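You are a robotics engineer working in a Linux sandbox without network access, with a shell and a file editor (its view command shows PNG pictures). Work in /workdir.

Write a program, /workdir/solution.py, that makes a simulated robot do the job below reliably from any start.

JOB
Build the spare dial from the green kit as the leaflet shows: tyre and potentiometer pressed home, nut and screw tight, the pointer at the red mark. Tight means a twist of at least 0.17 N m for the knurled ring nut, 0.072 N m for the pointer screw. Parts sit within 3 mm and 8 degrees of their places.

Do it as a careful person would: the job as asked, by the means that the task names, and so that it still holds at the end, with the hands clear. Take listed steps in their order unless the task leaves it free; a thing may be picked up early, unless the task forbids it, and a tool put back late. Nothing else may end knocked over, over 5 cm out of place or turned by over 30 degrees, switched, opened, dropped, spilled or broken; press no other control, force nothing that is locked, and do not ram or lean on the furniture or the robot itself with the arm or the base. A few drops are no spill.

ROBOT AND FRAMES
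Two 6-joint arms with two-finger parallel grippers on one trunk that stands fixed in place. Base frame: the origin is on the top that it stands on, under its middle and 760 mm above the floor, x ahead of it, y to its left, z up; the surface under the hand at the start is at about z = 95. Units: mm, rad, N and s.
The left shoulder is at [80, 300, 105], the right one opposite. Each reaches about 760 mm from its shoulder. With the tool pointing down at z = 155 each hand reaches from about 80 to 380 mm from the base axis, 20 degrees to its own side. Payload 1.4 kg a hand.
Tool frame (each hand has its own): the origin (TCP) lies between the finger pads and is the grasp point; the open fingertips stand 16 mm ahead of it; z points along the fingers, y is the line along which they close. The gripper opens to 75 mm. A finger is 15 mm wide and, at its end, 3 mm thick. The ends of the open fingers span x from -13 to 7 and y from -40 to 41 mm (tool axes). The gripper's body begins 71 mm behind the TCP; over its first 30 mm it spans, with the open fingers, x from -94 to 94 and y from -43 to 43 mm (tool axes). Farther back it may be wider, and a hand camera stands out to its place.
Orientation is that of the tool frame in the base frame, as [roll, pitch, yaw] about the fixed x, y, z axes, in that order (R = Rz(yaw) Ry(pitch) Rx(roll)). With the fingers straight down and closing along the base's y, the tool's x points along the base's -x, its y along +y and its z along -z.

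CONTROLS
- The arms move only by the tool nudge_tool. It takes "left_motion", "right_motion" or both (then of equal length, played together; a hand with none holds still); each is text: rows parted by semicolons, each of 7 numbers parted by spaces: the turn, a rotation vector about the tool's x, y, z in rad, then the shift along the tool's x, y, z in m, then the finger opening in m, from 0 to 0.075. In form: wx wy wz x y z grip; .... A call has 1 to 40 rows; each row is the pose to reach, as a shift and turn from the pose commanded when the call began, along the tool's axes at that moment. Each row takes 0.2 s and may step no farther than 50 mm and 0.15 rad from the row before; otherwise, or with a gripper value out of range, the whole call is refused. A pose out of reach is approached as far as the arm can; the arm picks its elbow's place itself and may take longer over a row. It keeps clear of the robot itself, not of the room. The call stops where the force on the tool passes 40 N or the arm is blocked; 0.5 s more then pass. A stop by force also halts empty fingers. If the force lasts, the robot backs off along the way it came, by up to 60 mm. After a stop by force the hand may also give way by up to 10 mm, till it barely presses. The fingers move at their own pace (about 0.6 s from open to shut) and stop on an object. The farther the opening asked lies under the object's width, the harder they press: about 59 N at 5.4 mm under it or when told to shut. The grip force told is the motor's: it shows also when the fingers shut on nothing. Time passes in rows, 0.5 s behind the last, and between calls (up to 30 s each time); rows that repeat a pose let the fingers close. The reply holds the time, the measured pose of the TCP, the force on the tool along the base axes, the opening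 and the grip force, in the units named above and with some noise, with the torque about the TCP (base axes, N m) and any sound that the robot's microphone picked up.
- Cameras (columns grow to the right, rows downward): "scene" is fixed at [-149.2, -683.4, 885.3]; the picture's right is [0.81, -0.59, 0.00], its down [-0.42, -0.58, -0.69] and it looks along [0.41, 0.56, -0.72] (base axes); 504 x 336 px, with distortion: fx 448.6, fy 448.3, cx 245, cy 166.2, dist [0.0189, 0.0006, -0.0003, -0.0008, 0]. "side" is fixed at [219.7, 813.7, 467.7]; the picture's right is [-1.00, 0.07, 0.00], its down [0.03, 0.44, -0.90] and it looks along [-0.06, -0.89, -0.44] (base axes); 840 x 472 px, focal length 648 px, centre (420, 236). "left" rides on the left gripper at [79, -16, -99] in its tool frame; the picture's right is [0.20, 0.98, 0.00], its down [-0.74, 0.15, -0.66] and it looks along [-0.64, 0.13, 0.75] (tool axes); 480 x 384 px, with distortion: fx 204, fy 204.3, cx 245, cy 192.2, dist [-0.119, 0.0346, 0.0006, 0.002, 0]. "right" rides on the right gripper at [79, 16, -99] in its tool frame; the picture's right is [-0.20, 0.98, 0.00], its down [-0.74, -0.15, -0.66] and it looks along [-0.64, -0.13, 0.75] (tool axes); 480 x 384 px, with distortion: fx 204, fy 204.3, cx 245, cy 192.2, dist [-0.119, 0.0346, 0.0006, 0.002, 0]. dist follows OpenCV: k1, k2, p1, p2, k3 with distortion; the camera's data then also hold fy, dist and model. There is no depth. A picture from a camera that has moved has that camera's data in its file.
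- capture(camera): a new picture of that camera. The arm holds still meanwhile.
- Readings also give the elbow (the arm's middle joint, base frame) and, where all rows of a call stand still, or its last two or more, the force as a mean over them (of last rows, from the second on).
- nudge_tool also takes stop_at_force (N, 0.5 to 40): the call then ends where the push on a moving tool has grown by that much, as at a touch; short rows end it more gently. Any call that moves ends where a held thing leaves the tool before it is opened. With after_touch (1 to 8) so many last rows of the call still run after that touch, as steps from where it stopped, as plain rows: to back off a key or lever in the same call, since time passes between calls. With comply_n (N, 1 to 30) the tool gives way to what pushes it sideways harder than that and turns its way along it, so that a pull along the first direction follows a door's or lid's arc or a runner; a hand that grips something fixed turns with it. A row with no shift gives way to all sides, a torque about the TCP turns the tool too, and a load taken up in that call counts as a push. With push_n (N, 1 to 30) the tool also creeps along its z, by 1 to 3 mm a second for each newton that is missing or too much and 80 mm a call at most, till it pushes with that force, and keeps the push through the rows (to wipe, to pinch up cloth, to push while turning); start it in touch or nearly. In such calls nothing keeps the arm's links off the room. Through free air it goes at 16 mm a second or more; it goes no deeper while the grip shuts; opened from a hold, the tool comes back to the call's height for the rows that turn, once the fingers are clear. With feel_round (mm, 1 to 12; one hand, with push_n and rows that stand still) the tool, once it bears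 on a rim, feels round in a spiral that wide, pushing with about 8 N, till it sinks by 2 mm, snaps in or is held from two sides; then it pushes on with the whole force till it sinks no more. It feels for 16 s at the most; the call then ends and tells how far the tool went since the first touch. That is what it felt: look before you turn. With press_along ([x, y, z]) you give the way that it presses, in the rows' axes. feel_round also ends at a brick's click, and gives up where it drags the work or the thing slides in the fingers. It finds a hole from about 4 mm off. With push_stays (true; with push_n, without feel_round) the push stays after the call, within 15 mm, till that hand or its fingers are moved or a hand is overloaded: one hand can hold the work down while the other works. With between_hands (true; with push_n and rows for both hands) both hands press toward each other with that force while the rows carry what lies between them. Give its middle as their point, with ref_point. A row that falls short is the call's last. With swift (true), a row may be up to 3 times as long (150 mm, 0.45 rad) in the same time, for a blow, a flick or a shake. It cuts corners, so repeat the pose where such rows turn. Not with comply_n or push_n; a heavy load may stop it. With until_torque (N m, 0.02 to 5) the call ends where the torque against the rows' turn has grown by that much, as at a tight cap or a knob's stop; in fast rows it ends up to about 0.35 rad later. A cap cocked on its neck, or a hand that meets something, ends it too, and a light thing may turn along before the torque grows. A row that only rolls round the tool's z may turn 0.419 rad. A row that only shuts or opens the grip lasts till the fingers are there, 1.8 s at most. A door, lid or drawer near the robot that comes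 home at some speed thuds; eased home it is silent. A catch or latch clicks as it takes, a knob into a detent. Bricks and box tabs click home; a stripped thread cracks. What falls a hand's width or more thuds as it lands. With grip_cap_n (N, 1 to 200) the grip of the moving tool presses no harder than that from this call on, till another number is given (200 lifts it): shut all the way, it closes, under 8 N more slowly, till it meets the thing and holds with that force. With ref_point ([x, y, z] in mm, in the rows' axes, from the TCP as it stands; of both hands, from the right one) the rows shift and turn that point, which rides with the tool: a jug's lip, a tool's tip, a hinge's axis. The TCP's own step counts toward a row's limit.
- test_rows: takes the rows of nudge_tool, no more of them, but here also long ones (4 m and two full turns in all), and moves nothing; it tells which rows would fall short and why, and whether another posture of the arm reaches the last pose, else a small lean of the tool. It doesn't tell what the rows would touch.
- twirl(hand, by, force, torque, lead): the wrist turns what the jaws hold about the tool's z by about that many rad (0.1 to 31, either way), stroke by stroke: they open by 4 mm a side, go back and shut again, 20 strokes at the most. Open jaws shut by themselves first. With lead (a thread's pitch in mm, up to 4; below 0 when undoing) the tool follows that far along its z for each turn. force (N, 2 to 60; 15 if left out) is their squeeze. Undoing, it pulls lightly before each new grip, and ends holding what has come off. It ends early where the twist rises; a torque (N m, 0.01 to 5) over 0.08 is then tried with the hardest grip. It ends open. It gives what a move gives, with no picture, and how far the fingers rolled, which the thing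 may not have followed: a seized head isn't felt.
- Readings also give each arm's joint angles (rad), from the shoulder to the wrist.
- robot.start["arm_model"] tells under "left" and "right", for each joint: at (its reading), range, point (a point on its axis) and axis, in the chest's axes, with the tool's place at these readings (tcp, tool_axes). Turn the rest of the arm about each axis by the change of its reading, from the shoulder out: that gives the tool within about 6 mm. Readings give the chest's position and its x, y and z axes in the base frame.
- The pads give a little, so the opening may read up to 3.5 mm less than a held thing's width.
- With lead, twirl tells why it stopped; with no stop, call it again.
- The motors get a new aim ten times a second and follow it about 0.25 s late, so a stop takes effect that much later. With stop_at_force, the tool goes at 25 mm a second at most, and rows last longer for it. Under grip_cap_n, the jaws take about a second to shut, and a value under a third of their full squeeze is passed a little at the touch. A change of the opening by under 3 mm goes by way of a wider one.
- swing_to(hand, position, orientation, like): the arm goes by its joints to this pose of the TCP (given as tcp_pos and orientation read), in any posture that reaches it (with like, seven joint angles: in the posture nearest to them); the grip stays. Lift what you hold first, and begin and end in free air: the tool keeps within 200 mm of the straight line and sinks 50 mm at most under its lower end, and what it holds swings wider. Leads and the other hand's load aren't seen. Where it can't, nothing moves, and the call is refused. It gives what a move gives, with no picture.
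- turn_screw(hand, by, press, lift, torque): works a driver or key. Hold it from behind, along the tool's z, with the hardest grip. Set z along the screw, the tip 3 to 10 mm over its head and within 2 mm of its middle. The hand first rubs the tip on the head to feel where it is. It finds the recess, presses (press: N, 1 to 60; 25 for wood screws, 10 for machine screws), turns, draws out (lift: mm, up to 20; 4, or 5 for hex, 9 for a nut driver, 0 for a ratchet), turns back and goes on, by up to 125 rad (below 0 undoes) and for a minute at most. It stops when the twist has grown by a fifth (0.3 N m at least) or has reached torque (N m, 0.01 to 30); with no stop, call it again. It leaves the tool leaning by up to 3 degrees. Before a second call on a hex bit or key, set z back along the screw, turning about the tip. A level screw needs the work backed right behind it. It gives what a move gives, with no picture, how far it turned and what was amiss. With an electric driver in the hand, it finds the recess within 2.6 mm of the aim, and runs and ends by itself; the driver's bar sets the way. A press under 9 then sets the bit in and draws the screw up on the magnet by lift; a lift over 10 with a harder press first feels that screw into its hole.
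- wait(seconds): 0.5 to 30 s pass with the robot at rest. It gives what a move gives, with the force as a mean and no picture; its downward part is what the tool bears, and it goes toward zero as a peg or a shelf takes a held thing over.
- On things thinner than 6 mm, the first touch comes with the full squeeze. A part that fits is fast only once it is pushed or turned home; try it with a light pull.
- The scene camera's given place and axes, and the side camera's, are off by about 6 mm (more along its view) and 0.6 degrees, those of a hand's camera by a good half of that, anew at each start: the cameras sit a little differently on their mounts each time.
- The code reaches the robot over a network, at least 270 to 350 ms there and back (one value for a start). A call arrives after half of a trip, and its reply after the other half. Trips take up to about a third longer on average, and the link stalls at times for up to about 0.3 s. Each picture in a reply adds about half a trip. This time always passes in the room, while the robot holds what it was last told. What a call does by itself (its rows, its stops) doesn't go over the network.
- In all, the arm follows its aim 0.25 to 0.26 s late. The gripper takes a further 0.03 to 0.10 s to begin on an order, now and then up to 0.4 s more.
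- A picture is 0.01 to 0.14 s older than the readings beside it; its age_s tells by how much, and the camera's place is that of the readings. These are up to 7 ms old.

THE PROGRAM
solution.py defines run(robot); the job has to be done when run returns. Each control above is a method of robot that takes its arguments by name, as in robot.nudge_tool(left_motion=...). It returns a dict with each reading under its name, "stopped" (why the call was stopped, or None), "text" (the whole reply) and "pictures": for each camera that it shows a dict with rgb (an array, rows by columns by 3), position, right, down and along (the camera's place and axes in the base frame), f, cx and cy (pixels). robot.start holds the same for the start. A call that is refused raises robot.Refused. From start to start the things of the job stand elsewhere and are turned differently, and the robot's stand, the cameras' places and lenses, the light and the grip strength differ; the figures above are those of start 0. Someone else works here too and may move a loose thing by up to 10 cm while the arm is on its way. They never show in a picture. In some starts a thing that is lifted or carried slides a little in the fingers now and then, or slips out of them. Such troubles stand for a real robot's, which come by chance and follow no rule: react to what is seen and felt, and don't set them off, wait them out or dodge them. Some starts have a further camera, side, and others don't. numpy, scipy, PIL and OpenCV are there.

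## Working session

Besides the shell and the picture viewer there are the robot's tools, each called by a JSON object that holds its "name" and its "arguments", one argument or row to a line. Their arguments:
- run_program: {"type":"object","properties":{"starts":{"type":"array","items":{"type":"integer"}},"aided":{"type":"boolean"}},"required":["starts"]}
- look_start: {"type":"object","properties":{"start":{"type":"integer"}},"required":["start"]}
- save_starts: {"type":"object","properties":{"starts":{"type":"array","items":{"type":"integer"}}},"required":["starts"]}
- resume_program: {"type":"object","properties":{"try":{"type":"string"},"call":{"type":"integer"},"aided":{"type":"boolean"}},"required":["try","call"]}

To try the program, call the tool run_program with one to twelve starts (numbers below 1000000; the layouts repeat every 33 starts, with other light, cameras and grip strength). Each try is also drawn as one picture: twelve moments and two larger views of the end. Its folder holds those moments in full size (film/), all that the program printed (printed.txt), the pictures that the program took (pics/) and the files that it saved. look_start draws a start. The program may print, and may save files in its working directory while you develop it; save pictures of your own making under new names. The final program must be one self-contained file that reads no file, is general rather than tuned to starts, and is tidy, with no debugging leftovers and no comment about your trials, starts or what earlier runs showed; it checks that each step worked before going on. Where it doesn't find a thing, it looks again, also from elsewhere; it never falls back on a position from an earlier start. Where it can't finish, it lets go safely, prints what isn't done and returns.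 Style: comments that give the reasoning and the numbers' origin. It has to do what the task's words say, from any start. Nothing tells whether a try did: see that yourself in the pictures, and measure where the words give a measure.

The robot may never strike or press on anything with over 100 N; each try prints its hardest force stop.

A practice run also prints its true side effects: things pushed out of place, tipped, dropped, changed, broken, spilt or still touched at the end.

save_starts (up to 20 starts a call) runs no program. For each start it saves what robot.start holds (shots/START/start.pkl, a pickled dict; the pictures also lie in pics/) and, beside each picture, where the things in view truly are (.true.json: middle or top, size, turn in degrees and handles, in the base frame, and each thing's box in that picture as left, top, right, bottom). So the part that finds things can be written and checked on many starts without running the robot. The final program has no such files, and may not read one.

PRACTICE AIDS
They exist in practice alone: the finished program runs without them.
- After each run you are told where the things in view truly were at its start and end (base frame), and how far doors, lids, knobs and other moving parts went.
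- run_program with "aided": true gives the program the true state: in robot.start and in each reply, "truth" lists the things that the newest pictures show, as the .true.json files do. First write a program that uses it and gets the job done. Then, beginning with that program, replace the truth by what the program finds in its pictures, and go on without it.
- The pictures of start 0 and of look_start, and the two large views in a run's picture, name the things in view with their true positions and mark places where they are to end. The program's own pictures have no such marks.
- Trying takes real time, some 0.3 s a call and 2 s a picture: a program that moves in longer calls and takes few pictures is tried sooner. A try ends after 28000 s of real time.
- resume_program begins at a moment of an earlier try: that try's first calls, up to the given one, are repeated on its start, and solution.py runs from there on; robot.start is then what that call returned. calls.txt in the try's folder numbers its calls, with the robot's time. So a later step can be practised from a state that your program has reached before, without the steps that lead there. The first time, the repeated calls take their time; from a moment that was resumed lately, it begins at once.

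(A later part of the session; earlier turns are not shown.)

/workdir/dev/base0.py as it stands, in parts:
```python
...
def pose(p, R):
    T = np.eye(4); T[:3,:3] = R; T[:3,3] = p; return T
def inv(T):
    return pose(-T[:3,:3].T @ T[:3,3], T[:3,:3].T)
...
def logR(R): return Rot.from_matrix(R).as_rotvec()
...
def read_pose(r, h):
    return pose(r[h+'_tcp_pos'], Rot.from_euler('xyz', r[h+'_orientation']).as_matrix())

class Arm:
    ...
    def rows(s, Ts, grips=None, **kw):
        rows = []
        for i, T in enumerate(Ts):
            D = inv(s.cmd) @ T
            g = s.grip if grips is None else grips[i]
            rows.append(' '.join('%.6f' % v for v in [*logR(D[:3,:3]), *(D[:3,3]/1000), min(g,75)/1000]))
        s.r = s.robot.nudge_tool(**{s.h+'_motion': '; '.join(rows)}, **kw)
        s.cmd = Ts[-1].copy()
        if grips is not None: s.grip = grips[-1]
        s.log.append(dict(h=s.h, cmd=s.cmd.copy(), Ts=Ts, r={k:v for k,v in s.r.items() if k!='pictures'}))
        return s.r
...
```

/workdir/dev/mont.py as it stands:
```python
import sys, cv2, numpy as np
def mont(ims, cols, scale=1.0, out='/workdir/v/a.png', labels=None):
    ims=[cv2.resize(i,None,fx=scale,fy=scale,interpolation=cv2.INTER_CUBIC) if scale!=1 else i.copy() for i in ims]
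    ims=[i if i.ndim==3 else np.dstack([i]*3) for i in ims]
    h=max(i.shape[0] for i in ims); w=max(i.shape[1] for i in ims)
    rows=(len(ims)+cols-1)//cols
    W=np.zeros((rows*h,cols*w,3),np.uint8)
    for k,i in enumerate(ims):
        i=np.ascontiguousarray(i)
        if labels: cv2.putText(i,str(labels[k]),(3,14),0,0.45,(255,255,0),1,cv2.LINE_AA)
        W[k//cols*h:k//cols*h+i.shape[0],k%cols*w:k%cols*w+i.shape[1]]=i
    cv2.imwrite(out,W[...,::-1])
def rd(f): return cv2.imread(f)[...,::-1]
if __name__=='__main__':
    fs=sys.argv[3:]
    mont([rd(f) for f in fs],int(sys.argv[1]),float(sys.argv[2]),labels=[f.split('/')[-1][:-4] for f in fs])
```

```bash
cd /workdir/runs; ls; cat $(ls -d */ | tail -1)printed.txt | cut -c1-150
```

```text
003_start0
004_start0
left [360, 297, 140] 0 5 [-0.5 -0.4 -0.4] [-0.03  0.3  -0.09] None [2.3, 0.4, 1.4] 1.3 []
left [300, 200, 190] -20 15 [ 0.3 -1.8 -0.3] [-0.24  0.08  0.25] None [0.5, 0.1, 0.3] 3.4 []
left [300, 60, 190] -40 15 [ 1.1 -1.1  0.4] [-0.34 -0.1   0.15] None [-0.7, 0.5, -0.8] 6.0 []
left [300, 60, 140] -40 0 [ 0.8 -1.3  1. ] [ 0.02 -0.39 -0.08] None [-0.5, 0.6, -0.5] 8.2 []
left [290, 50, 100] 0 0 [ 0.1 -0.6 -0.9] [ 0.32  0.23 -0.09] None [2.0, -1.6, -0.5] 11.1 []
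left [290, 50, 65] 0 0 [-0.2 -1.3  2.1] [-0.21 -0.23 -0.09] None [0.4, -0.1, -0.2] 13.0 []
left [290, 50, 65] -45 0 [1.7 0.7 0.5] [-0.14 -0.19  0.5 ] None [0.9, -0.8, 0.3] 16.1 []
left [290, 50, 65] -90 0 [-0.2  0.5 -1.2] [0.29 0.09 0.3 ] None [-0.1, 0.5, -1.3] 19.1 []
left [290, 50, 90] -140 0 [ 1.6  0.1 -1.5] [ 0.14 -0.03  0.28] None [1.3, -0.9, 0.7] 22.2 []
left [290, 50, 90] -45 0 [-1.3 -0.1 -0.3] [-0.06 -0.1  -0.18] None [-1.0, 0.3, -0.9] 26.6 []
step 0 0.5 [ 0.4 -0.4  0.2] [-0.14 -0.11 -0.01] [0.1, 1.1, -0.4]
step 0 1 [ 1.2 -0.4  0.7] [-0.22 -0.19 -0.01] [-0.3, 0.9, 0.7]
step 0 1.5 [ 1.2 -0.4  0.7] [-0.23 -0.18  0.1 ] [-1.7, 1.0, 0.6]
step 0 2 [ 1.2 -0.4  0.7] [-0.23 -0.18  0.1 ] [-0.3, -0.3, -0.2]
step 0 3 [2.6 0.5 0.4] [-0.23 -0.18  0.1 ] [-0.2, -0.2, -0.3]
step 0 4 [ 4.2 -0.5  0.8] [-0.27 -0.3   0.1 ] [0.2, -0.7, 0.5]
step 0 6 [ 5.6  0.2 -0.1] [-0.18 -0.15  0.1 ] [-0.6, 1.3, -0.1]
step 0 5 [5.1 0.  0.2] [-0.18 -0.15  0.1 ] [0.0, -0.2, 0.3]
step 0 4 [5.  0.  0.2] [-0.18 -0.15  0.1 ] [0.3, 0.8, 0.3]
step 0 3 [ 4.1 -0.2 -0.5] [-0.11 -0.06 -0.01] [0.2, -0.5, 0.0]
step 0 2 [ 2.3  1.  -1.8] [ 0.14  0.19 -0.01] [0.3, -0.1, 0.0]
step 0 0 [ 1.6  0.2 -1.7] [ 0.14  0.19 -0.01] [1.3, -0.7, 0.2]
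step 0 -2 [ 0.6  0.6 -1.8] [ 0.14  0.19 -0.01] [-0.3, -0.2, 0.0]
step 0 -4 [-2.9  0.5 -1.1] [ 0.18  0.23 -0.01] [0.3, 0.2, 1.0]
step 0 0 [-0.2  0.4 -0.5] [ 0.02 -0.02  0.1 ] [-0.2, 1.0, 0.4]
step 1 0.5 [ 0.   0.8 -0.4] [ 0.02 -0.02  0.1 ] [-0.5, 0.7, -0.5]
step 1 1 [ 0.   0.8 -0.4] [ 0.02 -0.02  0.1 ] [-0.1, 0.2, 0.3]
step 1 1.5 [ 0.1  0.8 -0.4] [-0.02 -0.06  0.1 ] [0.7, 0.5, 0.0]
step 1 2 [ 0.1  0.8 -0.4] [-0.02 -0.06  0.1 ] [0.4, 0.1, 0.1]
step 1 3 [ 0.1  2.9 -1.3] [0.15 0.1  0.1 ] [0.2, -0.7, -0.3]
step 1 4 [ 0.4  4.  -1.4] [0.15 0.1  0.1 ] [1.1, -1.3, 0.1]
step 1 6 [ 0.   6.2 -0.8] [0.23 0.18 0.1 ] [0.9, -0.9, -0.1]
step 1 5 [-0.1  6.  -0.8] [0.23 0.18 0.1 ] [0.0, 0.1, 0.8]
step 1 4 [ 0.2  4.5 -0.1] [-0.02  0.02 -0.01] [-1.0, -0.7, 0.3]
step 1 3 [0.8 3.7 0.5] [-0.1  -0.06 -0.01] [-0.7, 0.0, 0.1]
step 1 2 [1.  2.9 0.7] [-0.1  -0.15 -0.01] [-0.3, 1.3, -1.0]
step 1 0 [1.1 0.6 0.9] [-0.18 -0.23 -0.01] [-0.9, 0.2, 0.0]
step 1 -2 [ 1.4 -0.8  0.5] [-0.18 -0.23 -0.01] [0.3, 0.6, 0.3]
step 1 -4 [ 1.9 -3.5  1.2] [-0.18 -0.23 -0.01] [0.2, -0.2, 0.8]
step 1 0 [ 0.9 -0.6 -1.4] [0.18 0.23 0.22] [0.2, -0.2, 0.5]
step 2 0.5 [ 0.6 -0.5 -0.5] [0.14 0.19 0.1 ] [0.0, 0.2, 0.5]
step 2 1 [ 0.6 -0.4 -0.5] [0.1  0.14 0.22] [0.4, 0.0, -0.8]
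step 2 1.5 [ 0.5 -0.4 -0.5] [0.1  0.14 0.22] [1.2, -0.8, 1.1]
step 2 2 [ 0.4 -0.5 -0.5] [0.15 0.1  0.1 ] [0.2, -1.0, -0.8]
step 2 3 [ 0.4 -0.1  0.4] [0.15 0.1  0.1 ] [1.3, 0.1, -0.4]
step 2 4 [ 0.7 -0.2  1.1] [0.15 0.1  0.22] [-0.3, 0.3, 0.4]
step 2 6 [ 0.4 -0.1  3.6] [0.1  0.15 0.1 ] [0.1, 0.5, -0.2]
step 2 5 [ 0.4 -0.2  3.6] [0.1  0.15 0.1 ] [-0.4, 0.6, -0.8]
step 2 4 [ 0.6 -0.2  3.3] [0.06 0.11 0.1 ] [1.0, -0.1, -0.3]
step 2 3 [ 0.4 -0.2  2.3] [0.1  0.15 0.1 ] [1.1, -0.1, 0.0]
step 2 2 [0.4 0.  1.1] [0.1  0.15 0.1 ] [0.3, 0.1, -0.4]
step 2 0 [ 0.2  0.1 -1. ] [0.1  0.15 0.1 ] [1.4, -0.7, -0.1]
step 2 -2 [ 0.9  0.  -2. ] [0.06 0.11 0.1 ] [-0.6, -0.7, 0.0]
step 2 -4 [ 0.4  0.  -4.5] [0.06 0.11 0.1 ] [0.7, -0.2, 0.0]
step 2 0 [-0.2  1.  -3. ] [0.26 0.31 0.1 ] [-0.4, 0.5, -0.2]
left [250, -50, 70] -60 0 [-0.8  0.4  0.3] [ 0.01 -0.02  0.21] None [-1.0, 0.8, -0.3] 85.8 []
left [240, -50, 50] -60 0 [ 0.5  2.1 -3.5] [0.71 0.37 0.09] None [0.4, -1.2, -0.1] 87.6 []
left [240, -120, 70] -70 8 [1.3 1.2 2. ] [-0.22 -0.3   0.32] None [-0.4, 0.7, 0.2] 89.8 []
left [290, 50, 130] -40 0 [ 1.6 -1.  -1.6] [ 0.    0.15 -0.08] None [0.2, -0.2, 0.6] 92.8 []
left [333, 150, 130] 0 0 [ 1.1  0.4 -1.4] [ 0.03 -0.   -0.09] None [0.3, -0.8, 1.2] 95.1 []
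left [333, 160, 60] 0 0 [ 0.1 -1.8  1.1] [-0.09 -0.29  0.03] None [0.4, -0.5, -0.1] 97.3 []
left [333, 160, 130] 0 0 [-0.4 -0.8 -1.1] [ 0.09  0.11 -0.03] None [0.6, 0.2, -0.4] 99.4 []
left [238, 186, 130] 0 0 [ 0.1  2.  -0.5] [0.26 0.52 0.02] None [1.4, -0.6, 1.0] 101.3 []
left [238, 186, 60] 0 0 [1.7 0.4 2.1] [-0.09 -0.23  0.03] None [0.6, 0.2, 2.1] 103.5 []
left [200, 186, 100] -30 0 [ 0.9  0.6 -1.4] [0.18 0.36 0.29] None [0.4, -1.3, -0.1] 106.0 []
left [150, 174, 45] -50 0 [1.5 1.1 1.5] [0.16 0.25 0.58] None [0.1, -0.9, -0.8] 108.2 []
left [150, 174, 45] -120 0 [1.1 0.5 1.1] [ 0.12  0.04 65.71] None [-0.7, 0.7, -0.4] 110.0 ["left hand out of reach, approached as far as the arm can: 
left [238, 186, 140] -30 0 [-61.9  72.8  -1. ] [ 0.1  -0.12 65.44] None [-1.3, -0.7, -1.3] 114.4 []
left [242, 321, 140] 0 0 [-86.5 -52.    0.2] [ 0.08 -0.28 40.08] None [1.4, 0.9, 0.5] 115.5 ['left hand out of reach, approached as far as the arm can
left [242, 321, 85] 0 0 [-86.5 -52.1  55.2] [ 0.08 -0.28 40.08] None [0.1, 0.7, -0.9] 117.1 ["left hand out of reach, approached as far as the arm can
left [242, 321, 85] -90 0 [-85.1 -51.9  55.2] [-0.35 -0.23 41.04] None [0.4, -0.2, 0.6] 121.4 []
left [242, 321, 150] -90 0 [-85.3 -51.7  -3.6] [-0.23 -0.05 40.98] None [0.2, 0.6, 0.0] 123.0 ['left hand out of reach, approached as far as the arm c
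left [242, 321, 150] 0 0 [-84.5 -51.9  -4.3] [-0.12 -0.44 24.21] None [-0.2, -0.2, 0.2] 126.8 ['left hand out of reach, approached as far as the arm c
left [330, 262, 150] 0 3 [-70.   -9.1  -4.9] [ 0.02  0.03 24.27] None [0.3, 0.6, 0.5] 128.6 []
left [330, 262, 150] -90 3 [-68.   -9.4  -4.4] [-0.1  -0.53 24.9 ] None [0.7, -0.1, 0.4] 133.0 []
left [240, 380, 150] 0 3 [-93.8 -65.   -3.8] [-0.11 -0.75 15.09] None [0.9, -0.3, 0.2] 137.0 ['left hand out of reach, approached as far as the arm ca
right [300, -400, 155] 0 5 [ 1.3 -0.3 -2.4] [-0.09  0.19  0.08] None [1.2, 0.1, 1.5] 138.7 []
right [220, -350, 170] 0 10 [ 0.3 -2.8 -0.4] [-0.32  0.09 -0.09] None [0.7, -0.6, 0.1] 140.6 []
right [220, -200, 170] 30 10 [-0.9  0.9 -1.9] [0.26 0.52 0.2 ] None [-0.5, -0.4, 0.1] 142.7 []
right [270, -100, 140] 40 0 [ 0.6 -1.9 -0.2] [-0.01 -0.31 -0.32] None [-0.3, 0.1, -0.9] 145.1 []
right [235, -162, 70] 40 0 [ 2.  -0.2  1.5] [-0.25 -0.21 -0.2 ] None [0.7, 0.1, 0.5] 147.4 []
right [235, -162, 50] 40 0 [2.6 0.2 1.7] [-0.06 -0.43 -0.2 ] None [-0.1, 0.8, 0.0] 149.2 []
right [235, -162, 50] 90 0 [ 0.7  0.5 -0.6] [ 0.    0.03 -0.3 ] None [0.2, -1.4, -0.4] 152.4 []
right [266, -85, 70] 40 0 [ 0.5 -0.4 -0.1] [ 0.34 -0.09  0.03] None [-0.7, -0.3, -0.1] 155.6 []
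right [266, -85, 45] 40 0 [1.3 0.1 0.4] [ 0.25 -0.16  0.03] None [1.2, 0.0, 0.2] 157.4 []
SKIP [290, 50, 100] 50 0 [0.98 0.84 0.73 1.57 1.57 0.11]
right [290, 50, 100] 0 0 [ 1.2 -1.   0.8] [0.21 0.11 0.09] None [-1.6, -3.9, -0.8] 160.2 []
right [290, 50, 70] 90 0 [ 0.3 -0.8 -2.5] [-0.4   0.21 -0.3 ] None [-0.2, -2.4, -0.1] 164.6 []
right [250, 0, 130] 50 5 [ 1.1  1.6 -0.8] [0.12 0.17 0.13] None [-0.2, -0.2, -0.1] 167.4 []
real 353.6735255718231
```

```bash
cd /workdir/dev && cat > t.py <<'EOF'
exec(open('base0.py').read()); exec(open('kin0.py').read())
from mont import *
log=pickle.load(open('../runs/004_start0/log.pkl','rb'))
P=[e for e in log if 'pic' in e]
print([(i,e['h'][0],e['tag']) for i,e in enumerate(P)])
def crop(i,x0=120,y0=70,w=250,h=200): return P[i]['pic']['rgb'][y0:y0+h,x0:x0+w]
g=lambda a:(255*(a/255.)**0.7).astype(np.uint8)
ids=[4,5,6,10,13,15,17,18,19,20,29,32]
ids=[4,6,10,13,15,17]
mont([g(crop(i,y0=50)) for i in ids],3,2.4,labels=ids)
EOF
python3 t.py
```

```text
[(0, 'l', 'a'), (1, 'l', 'a'), (2, 'l', 'a'), (3, 'l', 'a'), (4, 'l', 'hub'), (5, 'l', 'hub'), (6, 'l', 'hub'), (7, 'l', 'hub'), (8, 'l', 'hub'), (9, 'l', 'washer'), (10, 'l', 'washer'), (11, 'l', 'screw'), (12, 'l', 'a'), (13, 'l', 'scale'), (14, 'l', 'a'), (15, 'l', 'tyre'), (16, 'l', 'tyre'), (17, 'l', 'knob'), (18, 'l', 'knob'), (19, 'l', 'a'), (20, 'l', 'pot'), (21, 'l', 'pot'), (22, 'l', 'pot'), (23, 'l', 'driver'), (24, 'l', 'driver'), (25, 'r', 'a'), (26, 'r', 'a'), (27, 'r', 'screw'), (28, 'r', 'screw'), (29, 'r', 'screw'), (30, 'r', 'nut'), (31, 'r', 'nut'), (32, 'r', 'hub'), (33, 'r', 'hub')]
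```

View /workdir/v/a.png

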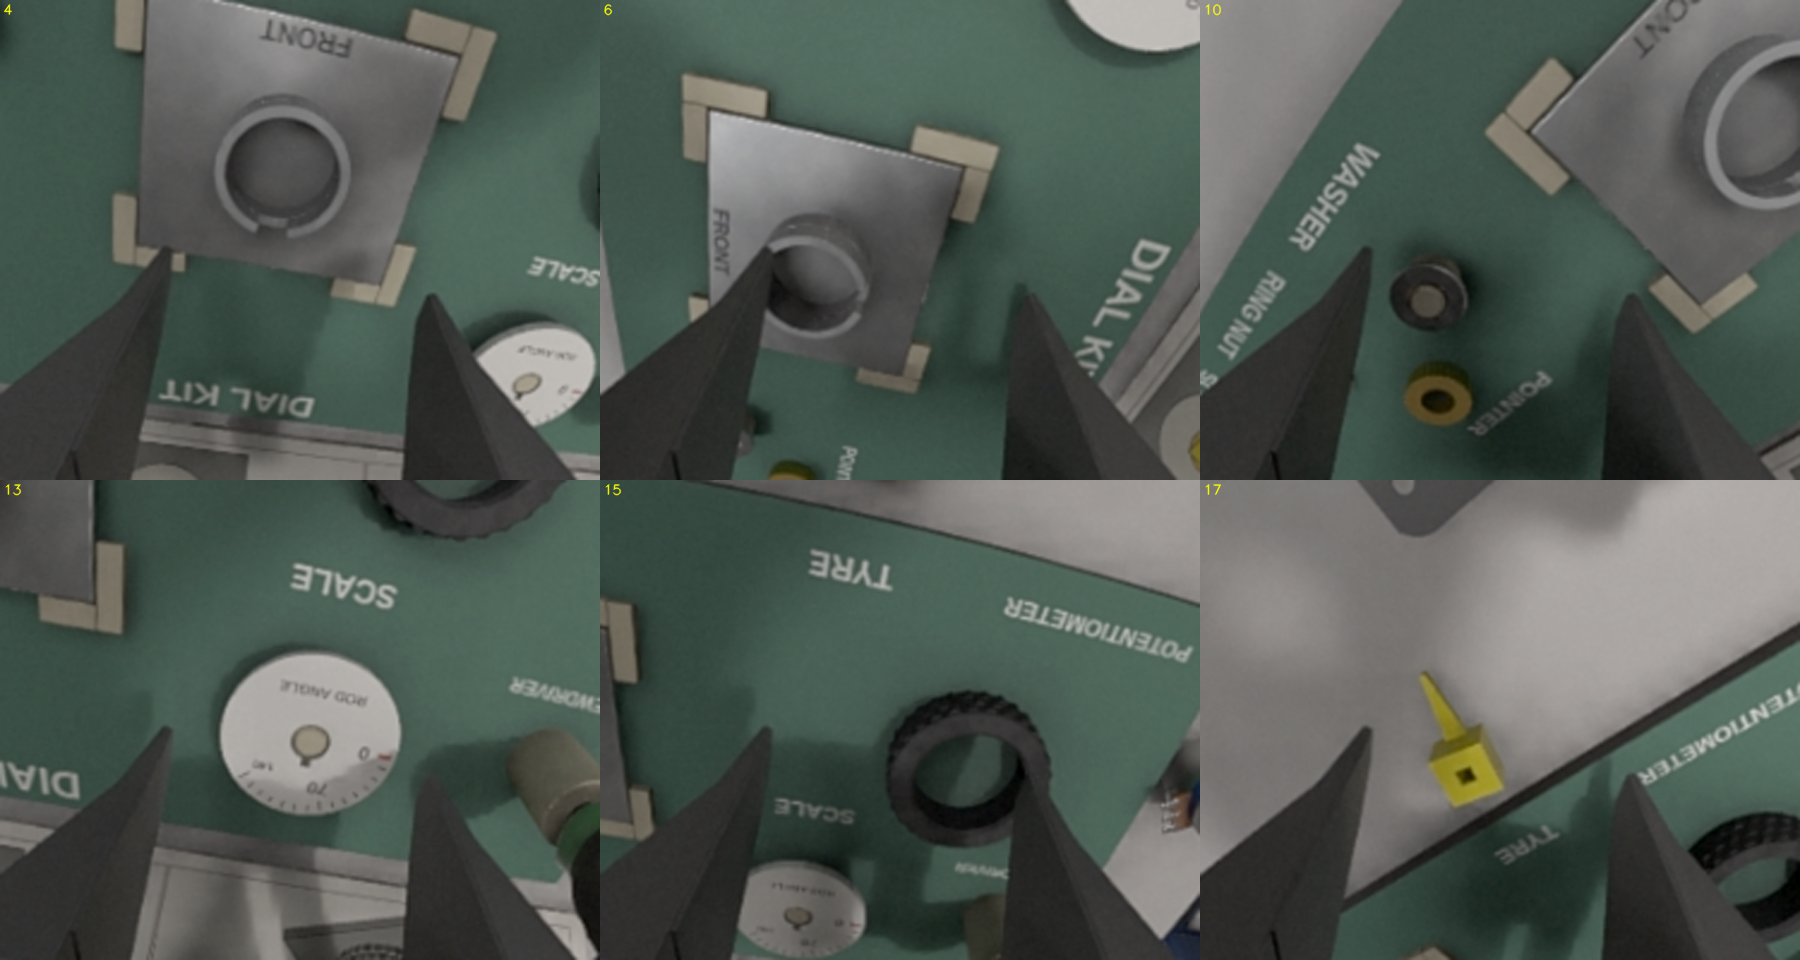

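```bash
cd /workdir/dev && cat > cam0.py <<'EOF'
class Cam:
    def __init__(s, pic):
        s.rgb = pic['rgb']; s.h, s.w = s.rgb.shape[:2]
        R = np.array([pic['right'], pic['down'], pic['along']], float).T
        s.T = pose(pic['position'], Rot.from_matrix(R).as_matrix())
        s.f = np.array([pic['f'], pic.get('fy', pic['f'])]); s.c = np.array([pic['cx'], pic['cy']]) - 0.5
        s.dist = np.array(pic.get('dist', np.zeros(5)), float)
    def proj(s, P, T=None):
        T = s.T if T is None else T
        X = (np.asarray(P, float) - T[:3,3]) @ T[:3,:3]
        z = np.maximum(X[...,2], 1e-3)
        x, y = X[...,0]/z, X[...,1]/z
        k1,k2,p1,p2,k3 = s.dist
        r2 = x*x+y*y; k = 1+r2*(k1+r2*(k2+r2*k3))
        u = x*k+2*p1*x*y+p2*(r2+2*x*x); v = y*k+p1*(r2+2*y*y)+2*p2*x*y
        return np.stack([u,v],-1)*s.f+s.c
    def ray(s, uv, T=None):
        T = s.T if T is None else T
        n = (np.asarray(uv,float)-s.c)/s.f
        m = cv2.undistortPointsIter(n.reshape(-1,1,2), np.eye(3), s.dist, None, None, (3,30,1e-9)).reshape(n.shape)
        return np.concatenate([m, np.ones(m.shape[:-1]+(1,))],-1) @ T[:3,:3].T
    def on_plane(s, uv, z, T=None):
        T = s.T if T is None else T
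        d = s.ray(uv, T)
        return T[:3,3] + d*((z-T[2,3])/d[...,2:3])
    def ortho(s, x0, x1, y0, y1, z, res, T=None):
        # rows run from far (x1) to near, columns from left (y1) to right
        xs = x1-(np.arange(round((x1-x0)*res))+.5)/res; ys = y1-(np.arange(round((y1-y0)*res))+.5)/res
        P = np.stack(np.broadcast_arrays(xs[:,None], ys[None,:], z), -1)
        uv = np.clip(s.proj(P, T), -1e4, 1e4).astype(np.float32)
        return cv2.remap(s.rgb, uv[...,0], uv[...,1], cv2.INTER_CUBIC)
EOF
cat > t.py <<'EOF'
for f in ['base0','kin0','cam0']: exec(open(f+'.py').read())
from mont import *
log=pickle.load(open('../runs/004_start0/log.pkl','rb'))
P=[e for e in log if 'pic' in e]
ims=[]
def grid(im,x1,y1,res):
    im=im.copy()
    for x in range(150,421,50): cv2.line(im,(0,int((x1-x)*res)),(12,int((x1-x)*res)),(255,0,0),1); cv2.putText(im,str(x),(14,int((x1-x)*res)+4),0,0.4,(255,0,0))
    for y in range(-200,351,50): cv2.line(im,(int((y1-y)*res),0),(int((y1-y)*res),12),(255,0,0),1); cv2.putText(im,str(y),(int((y1-y)*res)-10,24),0,0.4,(255,0,0))
    return im
d=pickle.load(open('../shots/0/start.pkl','rb'))
ims.append(grid(Cam(d['pictures']['side']).ortho(160,410,-240,340,12,1.5),410,340,1.5))
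for i in [1,25,16]:
    ims.append(grid(Cam(P[i]['pic']).ortho(160,410,-240,340,12,1.5),410,340,1.5))
mont(ims,2,1)
EOF
python3 t.py
```

```text
(no output)
```

View /workdir/v/a.png

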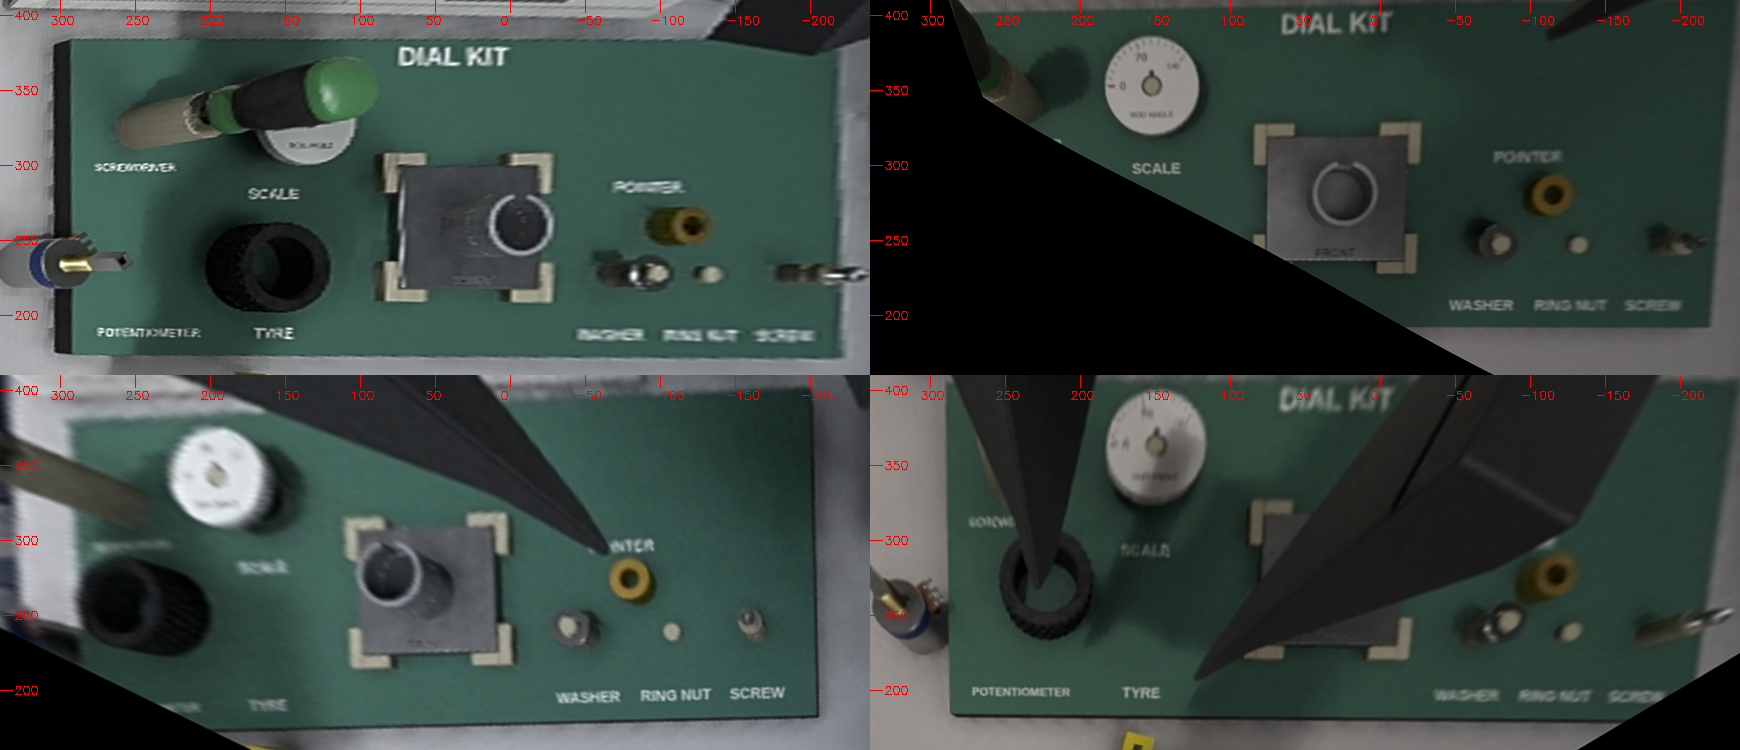

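```bash
cd /workdir/dev && cat > t.py <<'EOF'
for f in ['base0','kin0','cam0']: exec(open(f+'.py').read())
from mont import *
ims=[]
for s in range(33):
    d=pickle.load(open(f'../shots/{s}/start.pkl','rb'))
    if s<5:
      for h in ['left','right']:
        c=Cam(d['pictures'][h]); X=inv(read_pose(d,h))@c.T
        print(s,h,X[:3,3],np.degrees(logR(X[:3,:3])),c.c,c.f,c.dist)
    if s<8: ims.append((255*(d['pictures']['left']['rgb'][130:350,80:400]/255.)**0.6).astype(np.uint8))
mont(ims,4,1.4)
EOF
python3 t.py
```

```text
0 left [ 79.84 -16.84 -99.22] [-34.34 -28.    74.63] [244.5 191.7] [204.  204.3] [-0.12  0.03  0.    0.    0.  ]
0 right [  79.24   16.44 -100.42] [-29.49 -36.33  96.81] [244.5 191.7] [204.  204.3] [-0.12  0.03  0.    0.    0.  ]
1 left [ 79.22 -17.31 -99.54] [-34.3  -27.92  74.69] [244.5 191.7] [204.  204.3] [-0.12  0.03  0.    0.    0.  ]
1 right [  79.17   15.77 -100.52] [-29.44 -36.23  96.81] [244.5 191.7] [204.  204.3] [-0.12  0.03  0.    0.    0.  ]
2 left [ 78.56 -15.44 -98.81] [-34.39 -27.9   74.62] [244.5 191.7] [204.  204.3] [-0.12  0.03  0.    0.    0.  ]
2 right [  79.     16.38 -100.07] [-29.53 -36.27  96.78] [244.5 191.7] [204.  204.3] [-0.12  0.03  0.    0.    0.  ]
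3 left [ 78.29 -17.   -99.15] [-34.39 -27.95  74.56] [244.5 191.7] [204.  204.3] [-0.12  0.03  0.    0.    0.  ]
3 right [  78.89   16.21 -100.49] [-29.48 -36.18  96.75] [244.5 191.7] [204.  204.3] [-0.12  0.03  0.    0.    0.  ]
4 left [ 79.94 -16.44 -99.42] [-34.37 -28.02  74.75] [244.5 191.7] [204.  204.3] [-0.12  0.03  0.    0.    0.  ]
4 right [  79.13   16.17 -100.42] [-29.57 -36.19  96.82] [244.5 191.7] [204.  204.3] [-0.12  0.03  0.    0.    0.  ]
```

View /workdir/v/a.png

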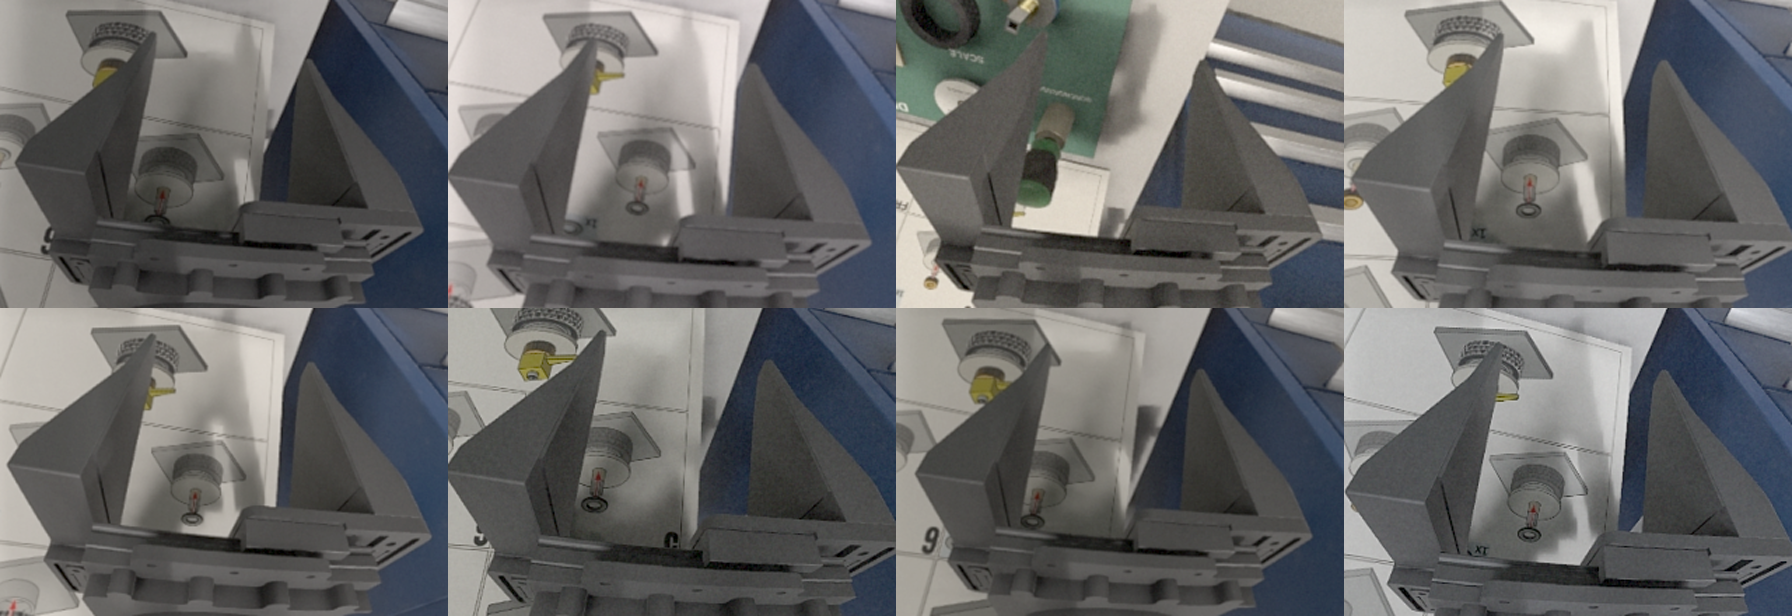

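```bash
cd /workdir/dev && cat > edge0.py <<'EOF'
def sample(img, uv):
    uv = np.asarray(uv, np.float32)
    flat = uv.reshape(len(uv), -1, 2)
    out = cv2.remap(img, flat[...,0], flat[...,1], cv2.INTER_LINEAR, borderMode=cv2.BORDER_REPLICATE)
    return out.reshape(uv.shape[:-1] + img.shape[2:])

def fimg(cam):
    if not hasattr(cam, 'img'):
        cam.img = cv2.GaussianBlur(cam.rgb.astype(np.float32), (0,0), 0.5)
    return cam.img

def edge_search(cam, uv, n, reach, green=None, bright=None, floor=0.04):
    """offset along n of the best edge; green=+1: green lies on the +n side; bright=+1: brighter on the +n side"""
    s = np.arange(-reach-2, reach+2.01, 0.25)
    t = np.stack([-n[:,1], n[:,0]], 1)
    pts = uv[:,None,None] + s[None,:,None,None]*n[:,None,None] + np.array([-1,0,1.])[None,None,:,None]*t[:,None,None]
    prof = sample(fimg(cam), pts).mean(2)
    d = prof[:,11:-5]-prof[:,5:-11]           # step over 1.5 px
    lo, hi = prof[:,:-16], prof[:,16:]
    s = s[8:-8]
    mag = np.linalg.norm(d, axis=2)
    sc = mag/(np.linalg.norm(lo+hi,axis=2)/2+25)
    ok = np.zeros(mag.shape, bool); ok[:,1:-1] = (mag[:,1:-1]>=mag[:,:-2])&(mag[:,1:-1]>mag[:,2:])
    ok &= sc>floor
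    if green is not None:
        g = lambda c: (c[...,1]-c[...,0])/(c[...,1]+c[...,0]+10)
        ok &= (np.asarray(green)[...,None]*(g(hi)-g(lo)) > 0.07) | (np.asarray(green)[...,None]==0)
    if bright is not None:
        ok &= np.asarray(bright)[...,None]*d.sum(2) >= 0
    score = np.where(ok, np.minimum(sc,0.3)*np.exp(-0.5*(s/(0.8*reach))**2), 0)
    k = np.clip(score.argmax(1),1,len(s)-2); i = np.arange(len(uv))
    a,b,c = mag[i,k-1],mag[i,k],mag[i,k+1]
    off = s[k] + 0.25*np.clip(0.5*(a-c)/np.minimum(a-2*b+c,-1e-6),-1,1)
    return off, score[i,k]>0

def seg(a, b, step=3.0, trim=1.0):
    a, b = np.array(a,float), np.array(b,float); L = np.linalg.norm(b-a); d=(b-a)/L
    n = max(2,int(round((L-2*trim)/step))+1)
    return a+np.linspace(trim,L-trim,n)[:,None]*d, np.tile(d,(n,1))
def normals(cam, P, D, T=None):
    uv = cam.proj(P,T); t = cam.proj(P+0.2*D,T)-uv
    L = np.linalg.norm(t,axis=1); t/= L[:,None]+1e-9
    return uv, np.stack([-t[:,1],t[:,0]],1)
def moved(T, x):
    # small motion about the frame's own origin, in world axes
    return pose(T[:3,3]+x[:3], cv2.Rodrigues(np.asarray(x[3:6],float))[0] @ T[:3,:3])
def draw(cam, uvs, scale=3, box=None, gamma=0.7):
    x0,y0,x1,y1 = box or (0,0,cam.w,cam.h)
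    x0,y0=max(0,int(x0)),max(0,int(y0)); x1,y1=int(x1),int(y1)
    im = cv2.resize((255*(cam.rgb[y0:y1,x0:x1]/255.)**gamma).astype(np.uint8),None,fx=scale,fy=scale,interpolation=cv2.INTER_CUBIC)
    for uv,col in zip(uvs,[(255,0,0),(0,255,255),(255,255,0),(255,0,255)]):
        for p in np.reshape(uv,(-1,2)):
            q=((p-[x0,y0]+.5)*scale-.5)
            if 0<=q[0]<im.shape[1] and 0<=q[1]<im.shape[0]: cv2.circle(im,(int(round(q[0]*16)),int(round(q[1]*16))),12,col,-1,cv2.LINE_AA,4)
    return im
EOF
cat > ba1.py <<'EOF'
for f in ['base0','kin0','cam0','edge0']: exec(open(f+'.py').read())
from mont import *
from scipy.optimize import least_squares
log=pickle.load(open('../runs/004_start0/log.pkl','rb'))
P=[e for e in log if 'pic' in e]
KIT=pose([265,50,0],np.eye(3))
G0=dict(x0=-85,x1=125,y0=-250,y1=250,nx=49,ny=54,nl=26,nh=16,dx=68,dy=118,dr=28,w=8)
def model(G,c):
    # points, tangents (green on the left of the tangent seen from above), group
    out=[]
    cs=[(G['x0'],G['y0']),(G['x1'],G['y0']),(G['x1'],G['y1']),(G['x0'],G['y1'])]
    for i in range(4):
        a,b=np.array([*cs[i],12.]),np.array([*cs[(i+1)%4],12.])
        t=np.linspace(.01,.99,100 if i%2 else 42)[:,None]
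        out.append((a+t*(b-a),np.tile((b-a)/np.linalg.norm(b-a),(len(t),1))))
    for sx in(1,-1):
      for sy in(1,-1):
        X,Y,l,w=G['nx'],G['ny'],G['nl'],G['w']
        poly=np.array([(X-w,Y-l),(X,Y-l),(X,Y),(X-l,Y),(X-l,Y-w)])*[sx,sy]
        if sx*sy>0: poly=poly[::-1]
        for k,(a,b) in enumerate(zip(poly,poly[1:])):
            d=(b-a)/np.linalg.norm(b-a); nout=np.array([-d[1],d[0]])
            z=12 if nout@(c[:2]-a)>0 else G['nh']
            t=np.linspace(.1,.9,10)[:,None] if k in(1,2) else np.linspace(.3,.7,2)[:,None]
            out.append((np.c_[a+t*(b-a),np.full(len(t),z)],np.tile([*d,0],(len(t),1))))
    a=np.linspace(0,2*np.pi,48,endpoint=False); r=np.c_[np.cos(a),np.sin(a)]
    cc=np.array([G['dx'],G['dy']]); z=np.where((c[:2]-np.array([68,118]))@r.T>28,24,28)
    out.append((np.c_[cc+G['dr']*r,z],np.c_[r[:,1],-r[:,0],0*a]))
    return np.vstack([o[0] for o in out]),np.vstack([o[1] for o in out])
def observe(cam,T,G,reach):
    Pk,D=model(G,T[:3,3]); uv,n=normals(cam,Pk,D,T)
    X=(Pk-T[:3,3])@T[:3,:3]
    ok=(uv>4).all(1)&(uv<[cam.w-5,cam.h-5]).all(1)&(X[:,2]>20)&(np.linalg.norm(X[:,:2],axis=1)<1.7*X[:,2])
    idx=np.where(ok)[0]
    off,f=edge_search(cam,uv[idx],n[idx],reach,green=-1)
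    idx=idx[f]; return idx,uv[idx]+off[f,None]*n[idx],n[idx]
def res(cam,T,G,o,c): return ((cam.proj(model(G,c)[0][o[0]],T)-o[1])*o[2]).sum(1)
def fit(cam,T,G,reaches,prior):
    T0=T
    for reach in reaches:
        o=observe(cam,T,G,reach); Pk=model(G,T[:3,3])[0][o[0]]
        f=lambda x: np.r_[((cam.proj(Pk,moved(T,x))-o[1])*o[2]).sum(1), x*np.array([1,1,1,100,100,100])*prior]
        T=moved(T,least_squares(f,np.zeros(6),loss='cauchy',f_scale=max(.4,reach/6),x_scale=[1,1,1,.01,.01,.01]).x)
    r=res(cam,T,G,o,T[:3,3])
    return T,r
if __name__=='__main__':
    cams=[Cam(e['pic']) for e in P]; Ts=[]; corr={'left':np.eye(4),'right':np.eye(4)}
    for i,(e,cam) in enumerate(zip(P,cams)):
        T0=inv(KIT)@cam.T
        best=None
        for C in [np.eye(4),corr[e['h']]]:
            T,r=fit(cam,T0@C,G0,[20,14,10,6,4,3,2],0.03)
            sc=(abs(r)<1).sum()
            if best is None or sc>best[0]: best=(sc,T,r)
        sc,T,r=best
        if sc>100: corr[e['h']]=inv(T0)@T
        Ts.append(T)
        print(i,e['h'][0],sc,len(r),T[:3,3]-T0[:3,3],np.degrees(logR(T[:3,:3]@T0[:3,:3].T)))
    pickle.dump(Ts,open('Ts1.pkl','wb'))
    ids=[1,4,10,15,26,28]
    mont([draw(cams[i],[cams[i].proj(model(G0,Ts[i][:3,3])[0],Ts[i])],1.25,(0,0,480,300)) for i in ids],3,labels=ids)
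EOF
time python3 ba1.py
```

```text
0 l 252 285 [-0.6   7.91  5.73] [-0.29  3.38 -0.02]
1 l 269 286 [ 5.05 12.54  7.02] [1.58 3.72 0.05]
2 l 291 312 [7.72 9.89 9.01] [1.24 3.56 0.35]
3 l 232 255 [7.89 8.12 8.55] [1.31 3.58 0.29]
4 l 202 224 [8.02 8.65 9.06] [1.3  3.58 0.29]
5 l 233 250 [ 9.33 11.64  8.94] [1.49 3.58 0.66]
6 l 173 193 [12.18 14.68  5.15] [1.67 4.08 0.62]
7 l 233 263 [15.76 15.47 -4.35] [1.74 4.79 0.84]
8 l 252 272 [ 8.3  10.55  8.8 ] [1.46 3.51 0.38]
9 l 189 190 [11.12 11.48  7.2 ] [2.72 3.13 0.51]
10 l 157 166 [12.49 11.94  6.96] [2.68 3.11 0.73]
11 l 121 123 [12.52 13.15  4.98] [3.42 2.88 0.32]
12 l 185 208 [7.59 8.08 9.62] [-0.31  3.83  0.3 ]
13 l 141 163 [6.44 6.63 9.86] [-0.15  3.7   0.39]
14 l 233 274 [4.89 6.95 6.73] [0.02 3.05 0.63]
15 l 183 218 [8.12 4.83 9.36] [0.42 3.77 0.57]
16 l 263 292 [10.85  9.73  8.67] [0.31 3.99 0.6 ]
17 l 142 148 [ 9.14 16.05  1.93] [0.87 2.42 0.14]
18 l 158 163 [ 8.98 12.06  7.04] [1.46 3.23 0.54]
19 l 135 160 [ 3.27 -1.3   4.93] [-1.39  2.24  0.48]
20 l 140 159 [ 2.71 -0.67  3.43] [-1.45  2.01  0.48]
21 l 217 238 [ 6.84  4.87 -4.29] [-0.51  2.55  0.43]
22 l 214 235 [ 6.83  5.24 -4.56] [-0.63  2.51  0.44]
23 l 156 179 [3.93 3.05 8.32] [-1.45  3.19  0.59]
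24 l 285 316 [0.29 5.43 2.68] [-0.62  2.94  0.57]
25 r 302 319 [ 2.85  2.71 -9.99] [ 1.4   0.59 -1.05]
26 r 259 271 [ 0.06 -0.23 -8.54] [ 0.86  0.57 -1.5 ]
27 r 167 177 [ 0.8   0.19 -9.72] [ 1.11  0.53 -1.28]
28 r 161 169 [  3.2  -1.  -10.9] [ 1.59  1.42 -1.25]
29 r 175 190 [-14.9   -2.53 -32.99] [ 5.37 -1.94 -2.6 ]
30 r 208 213 [ 0.11 -1.17 -8.5 ] [ 0.75  0.73 -1.2 ]
31 r 171 203 [ 0.64 -1.42 -8.36] [ 0.73  0.85 -1.22]
32 r 239 258 [ 5.55 -2.62 -6.57] [ 0.44  1.37 -1.37]
33 r 214 235 [  1.64  -2.94 -11.09] [ 0.23  1.49 -1.56]
real	0m5.814s
user	0m5.724s
sys	0m0.276s
```

View /workdir/v/a.png

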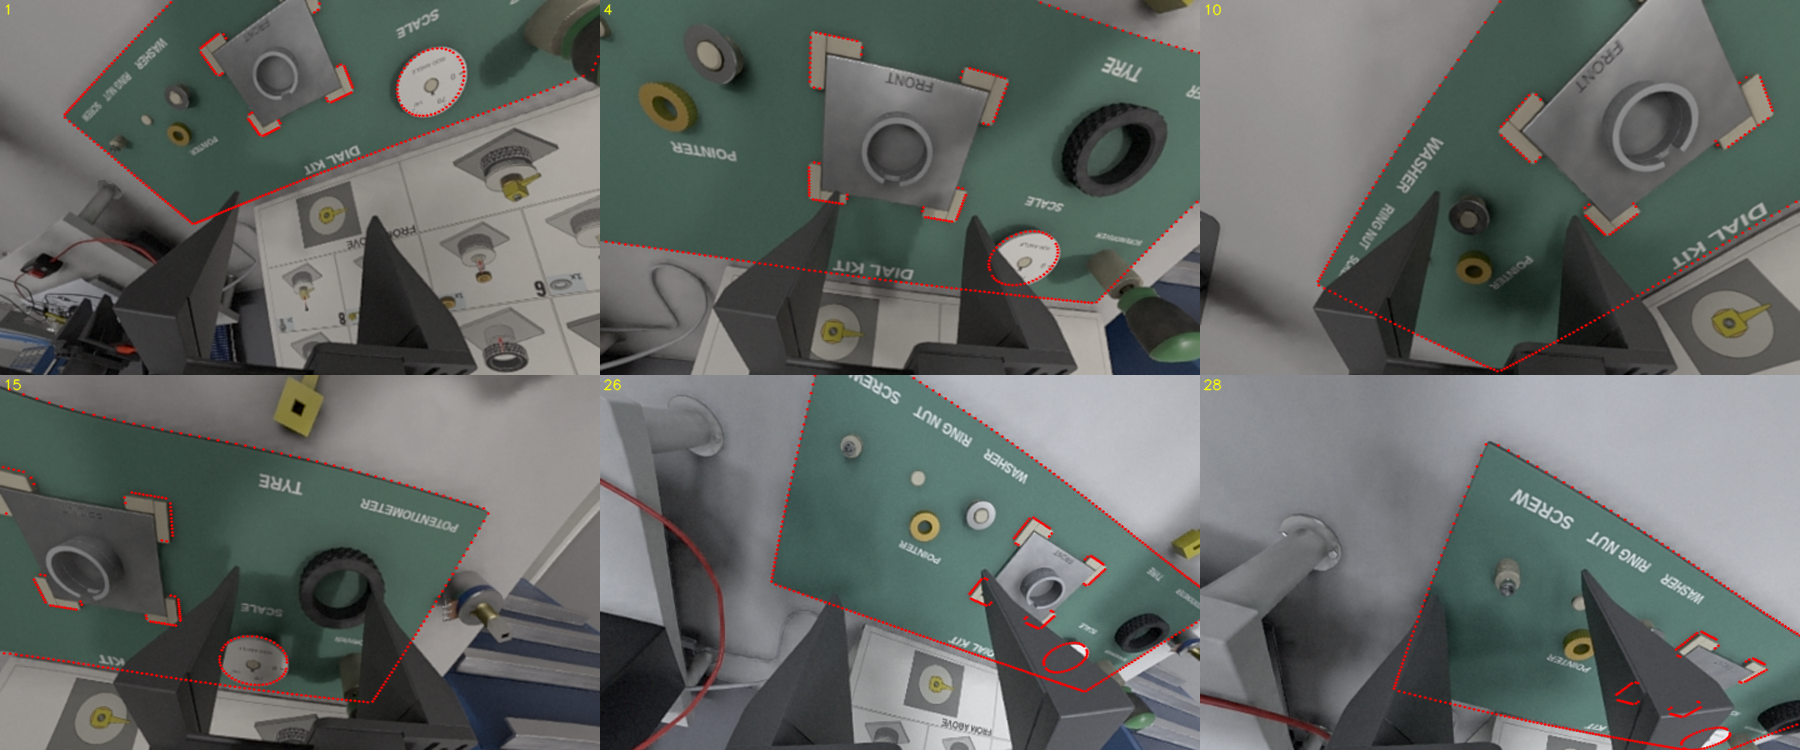

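```bash
cd /workdir/dev && cat > ba2.py <<'EOF'
exec(open('ba1.py').read().split("if __name__")[0])
from scipy.sparse import lil_matrix
cams=[Cam(e['pic']) for e in P]; Ts=pickle.load(open('Ts1.pkl','rb'))
use=[i for i in range(len(P)) if i not in (29,)]
G=dict(G0); free=['x0','x1','nx','ny','nl','nh','dx','dy','dr']
for it in range(2):
    obs={i:observe(cams[i],Ts[i],G,2) for i in use}
    def F(x):
        g=dict(G); g.update({k:G[k]+x[j] for j,k in enumerate(free)})
        return np.concatenate([res(cams[i],moved(Ts[i],x[len(free)+6*a:len(free)+6*a+6]),g,obs[i],Ts[i][:3,3]) for a,i in enumerate(use)])
    n=len(free)+6*len(use); S=lil_matrix((sum(len(obs[i][0]) for i in use),n),dtype=int); S[:,:len(free)]=1; k=0
    for a,i in enumerate(use):
        m=len(obs[i][0]); S[k:k+m,len(free)+6*a:len(free)+6*a+6]=1; k+=m
    s=least_squares(F,np.zeros(n),jac_sparsity=S,loss='cauchy',f_scale=.3,x_scale='jac',max_nfev=25,tr_options=dict(atol=1e-10,btol=1e-10))
    G.update({k:G[k]+s.x[j] for j,k in enumerate(free)})
    for a,i in enumerate(use): Ts[i]=moved(Ts[i],s.x[len(free)+6*a:len(free)+6*a+6])
    print({k:round(float(v),2) for k,v in G.items()}, np.median(abs(s.fun)))
pickle.dump((Ts,G),open('Ts2.pkl','wb'))
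# weighted median ortho
res_=3; acc=[];W=[]
x0,x1,y0,y1=-90,130,-255,255
xs=x1-(np.arange((x1-x0)*res_)+.5)/res_; ys=y1-(np.arange((y1-y0)*res_)+.5)/res_
Pg=np.stack(np.broadcast_arrays(xs[:,None],ys[None,:],12.),-1)
num=0;den=0
for i in use:
    cam,T=cams[i],Ts[i]
    o=cam.ortho(x0,x1,y0,y1,12,res_,T).astype(np.float32)
    uv=cam.proj(Pg,T); X=(Pg-T[:3,3])@T[:3,:3]
    ok=(uv>3).all(-1)&(uv<[476,380]).all(-1)&(X[...,2]>10)&(np.linalg.norm(X[...,:2],axis=-1)<1.7*X[...,2])
    a=np.linalg.norm(np.gradient(uv,axis=0),axis=-1); b=np.linalg.norm(np.gradient(uv,axis=1),axis=-1)
    d=np.linalg.norm(Pg-T[:3,3],axis=-1); q=(T[2,3]-12)/d**2/np.maximum(X[...,2]/d,.3)
    g=(o[...,1]-o[...,0])/(o[...,1]+o[...,0]+10)
    gr=cv2.morphologyEx((cv2.GaussianBlur(g,(0,0),1.5)>0.09).astype(np.uint8),cv2.MORPH_CLOSE,np.ones((25,25),np.uint8))
    gr=cv2.erode(gr,np.ones((5,5),np.uint8))
    bg=cv2.GaussianBlur(cv2.erode(o[...,0],np.ones((15,15),np.uint8)),(0,0),5)
    w=ok*gr*(q*150)**6
    num=num+w*o[...,0]/(bg+8);den=den+w
A=num/(den+1e-9)
np.save('atlas.npy',A)
mont([np.clip((A-.7)*110,0,255).astype(np.uint8)],1)
EOF
time python3 ba2.py
```

```text
{'x0': -84.95, 'x1': 124.95, 'y0': -250.0, 'y1': 250.0, 'nx': 48.54, 'ny': 53.51, 'nl': 25.59, 'nh': 16.78, 'dx': 69.03, 'dy': 118.69, 'dr': 28.9, 'w': 8.0} 0.09929625673342668
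{'x0': -84.93, 'x1': 124.91, 'y0': -250.0, 'y1': 250.0, 'nx': 48.49, 'ny': 53.46, 'nl': 25.59, 'nh': 16.86, 'dx': 68.93, 'dy': 118.84, 'dr': 29.0, 'w': 8.0} 0.09896194885074297
real	0m22.271s
user	0m22.075s
sys	0m0.623s
```

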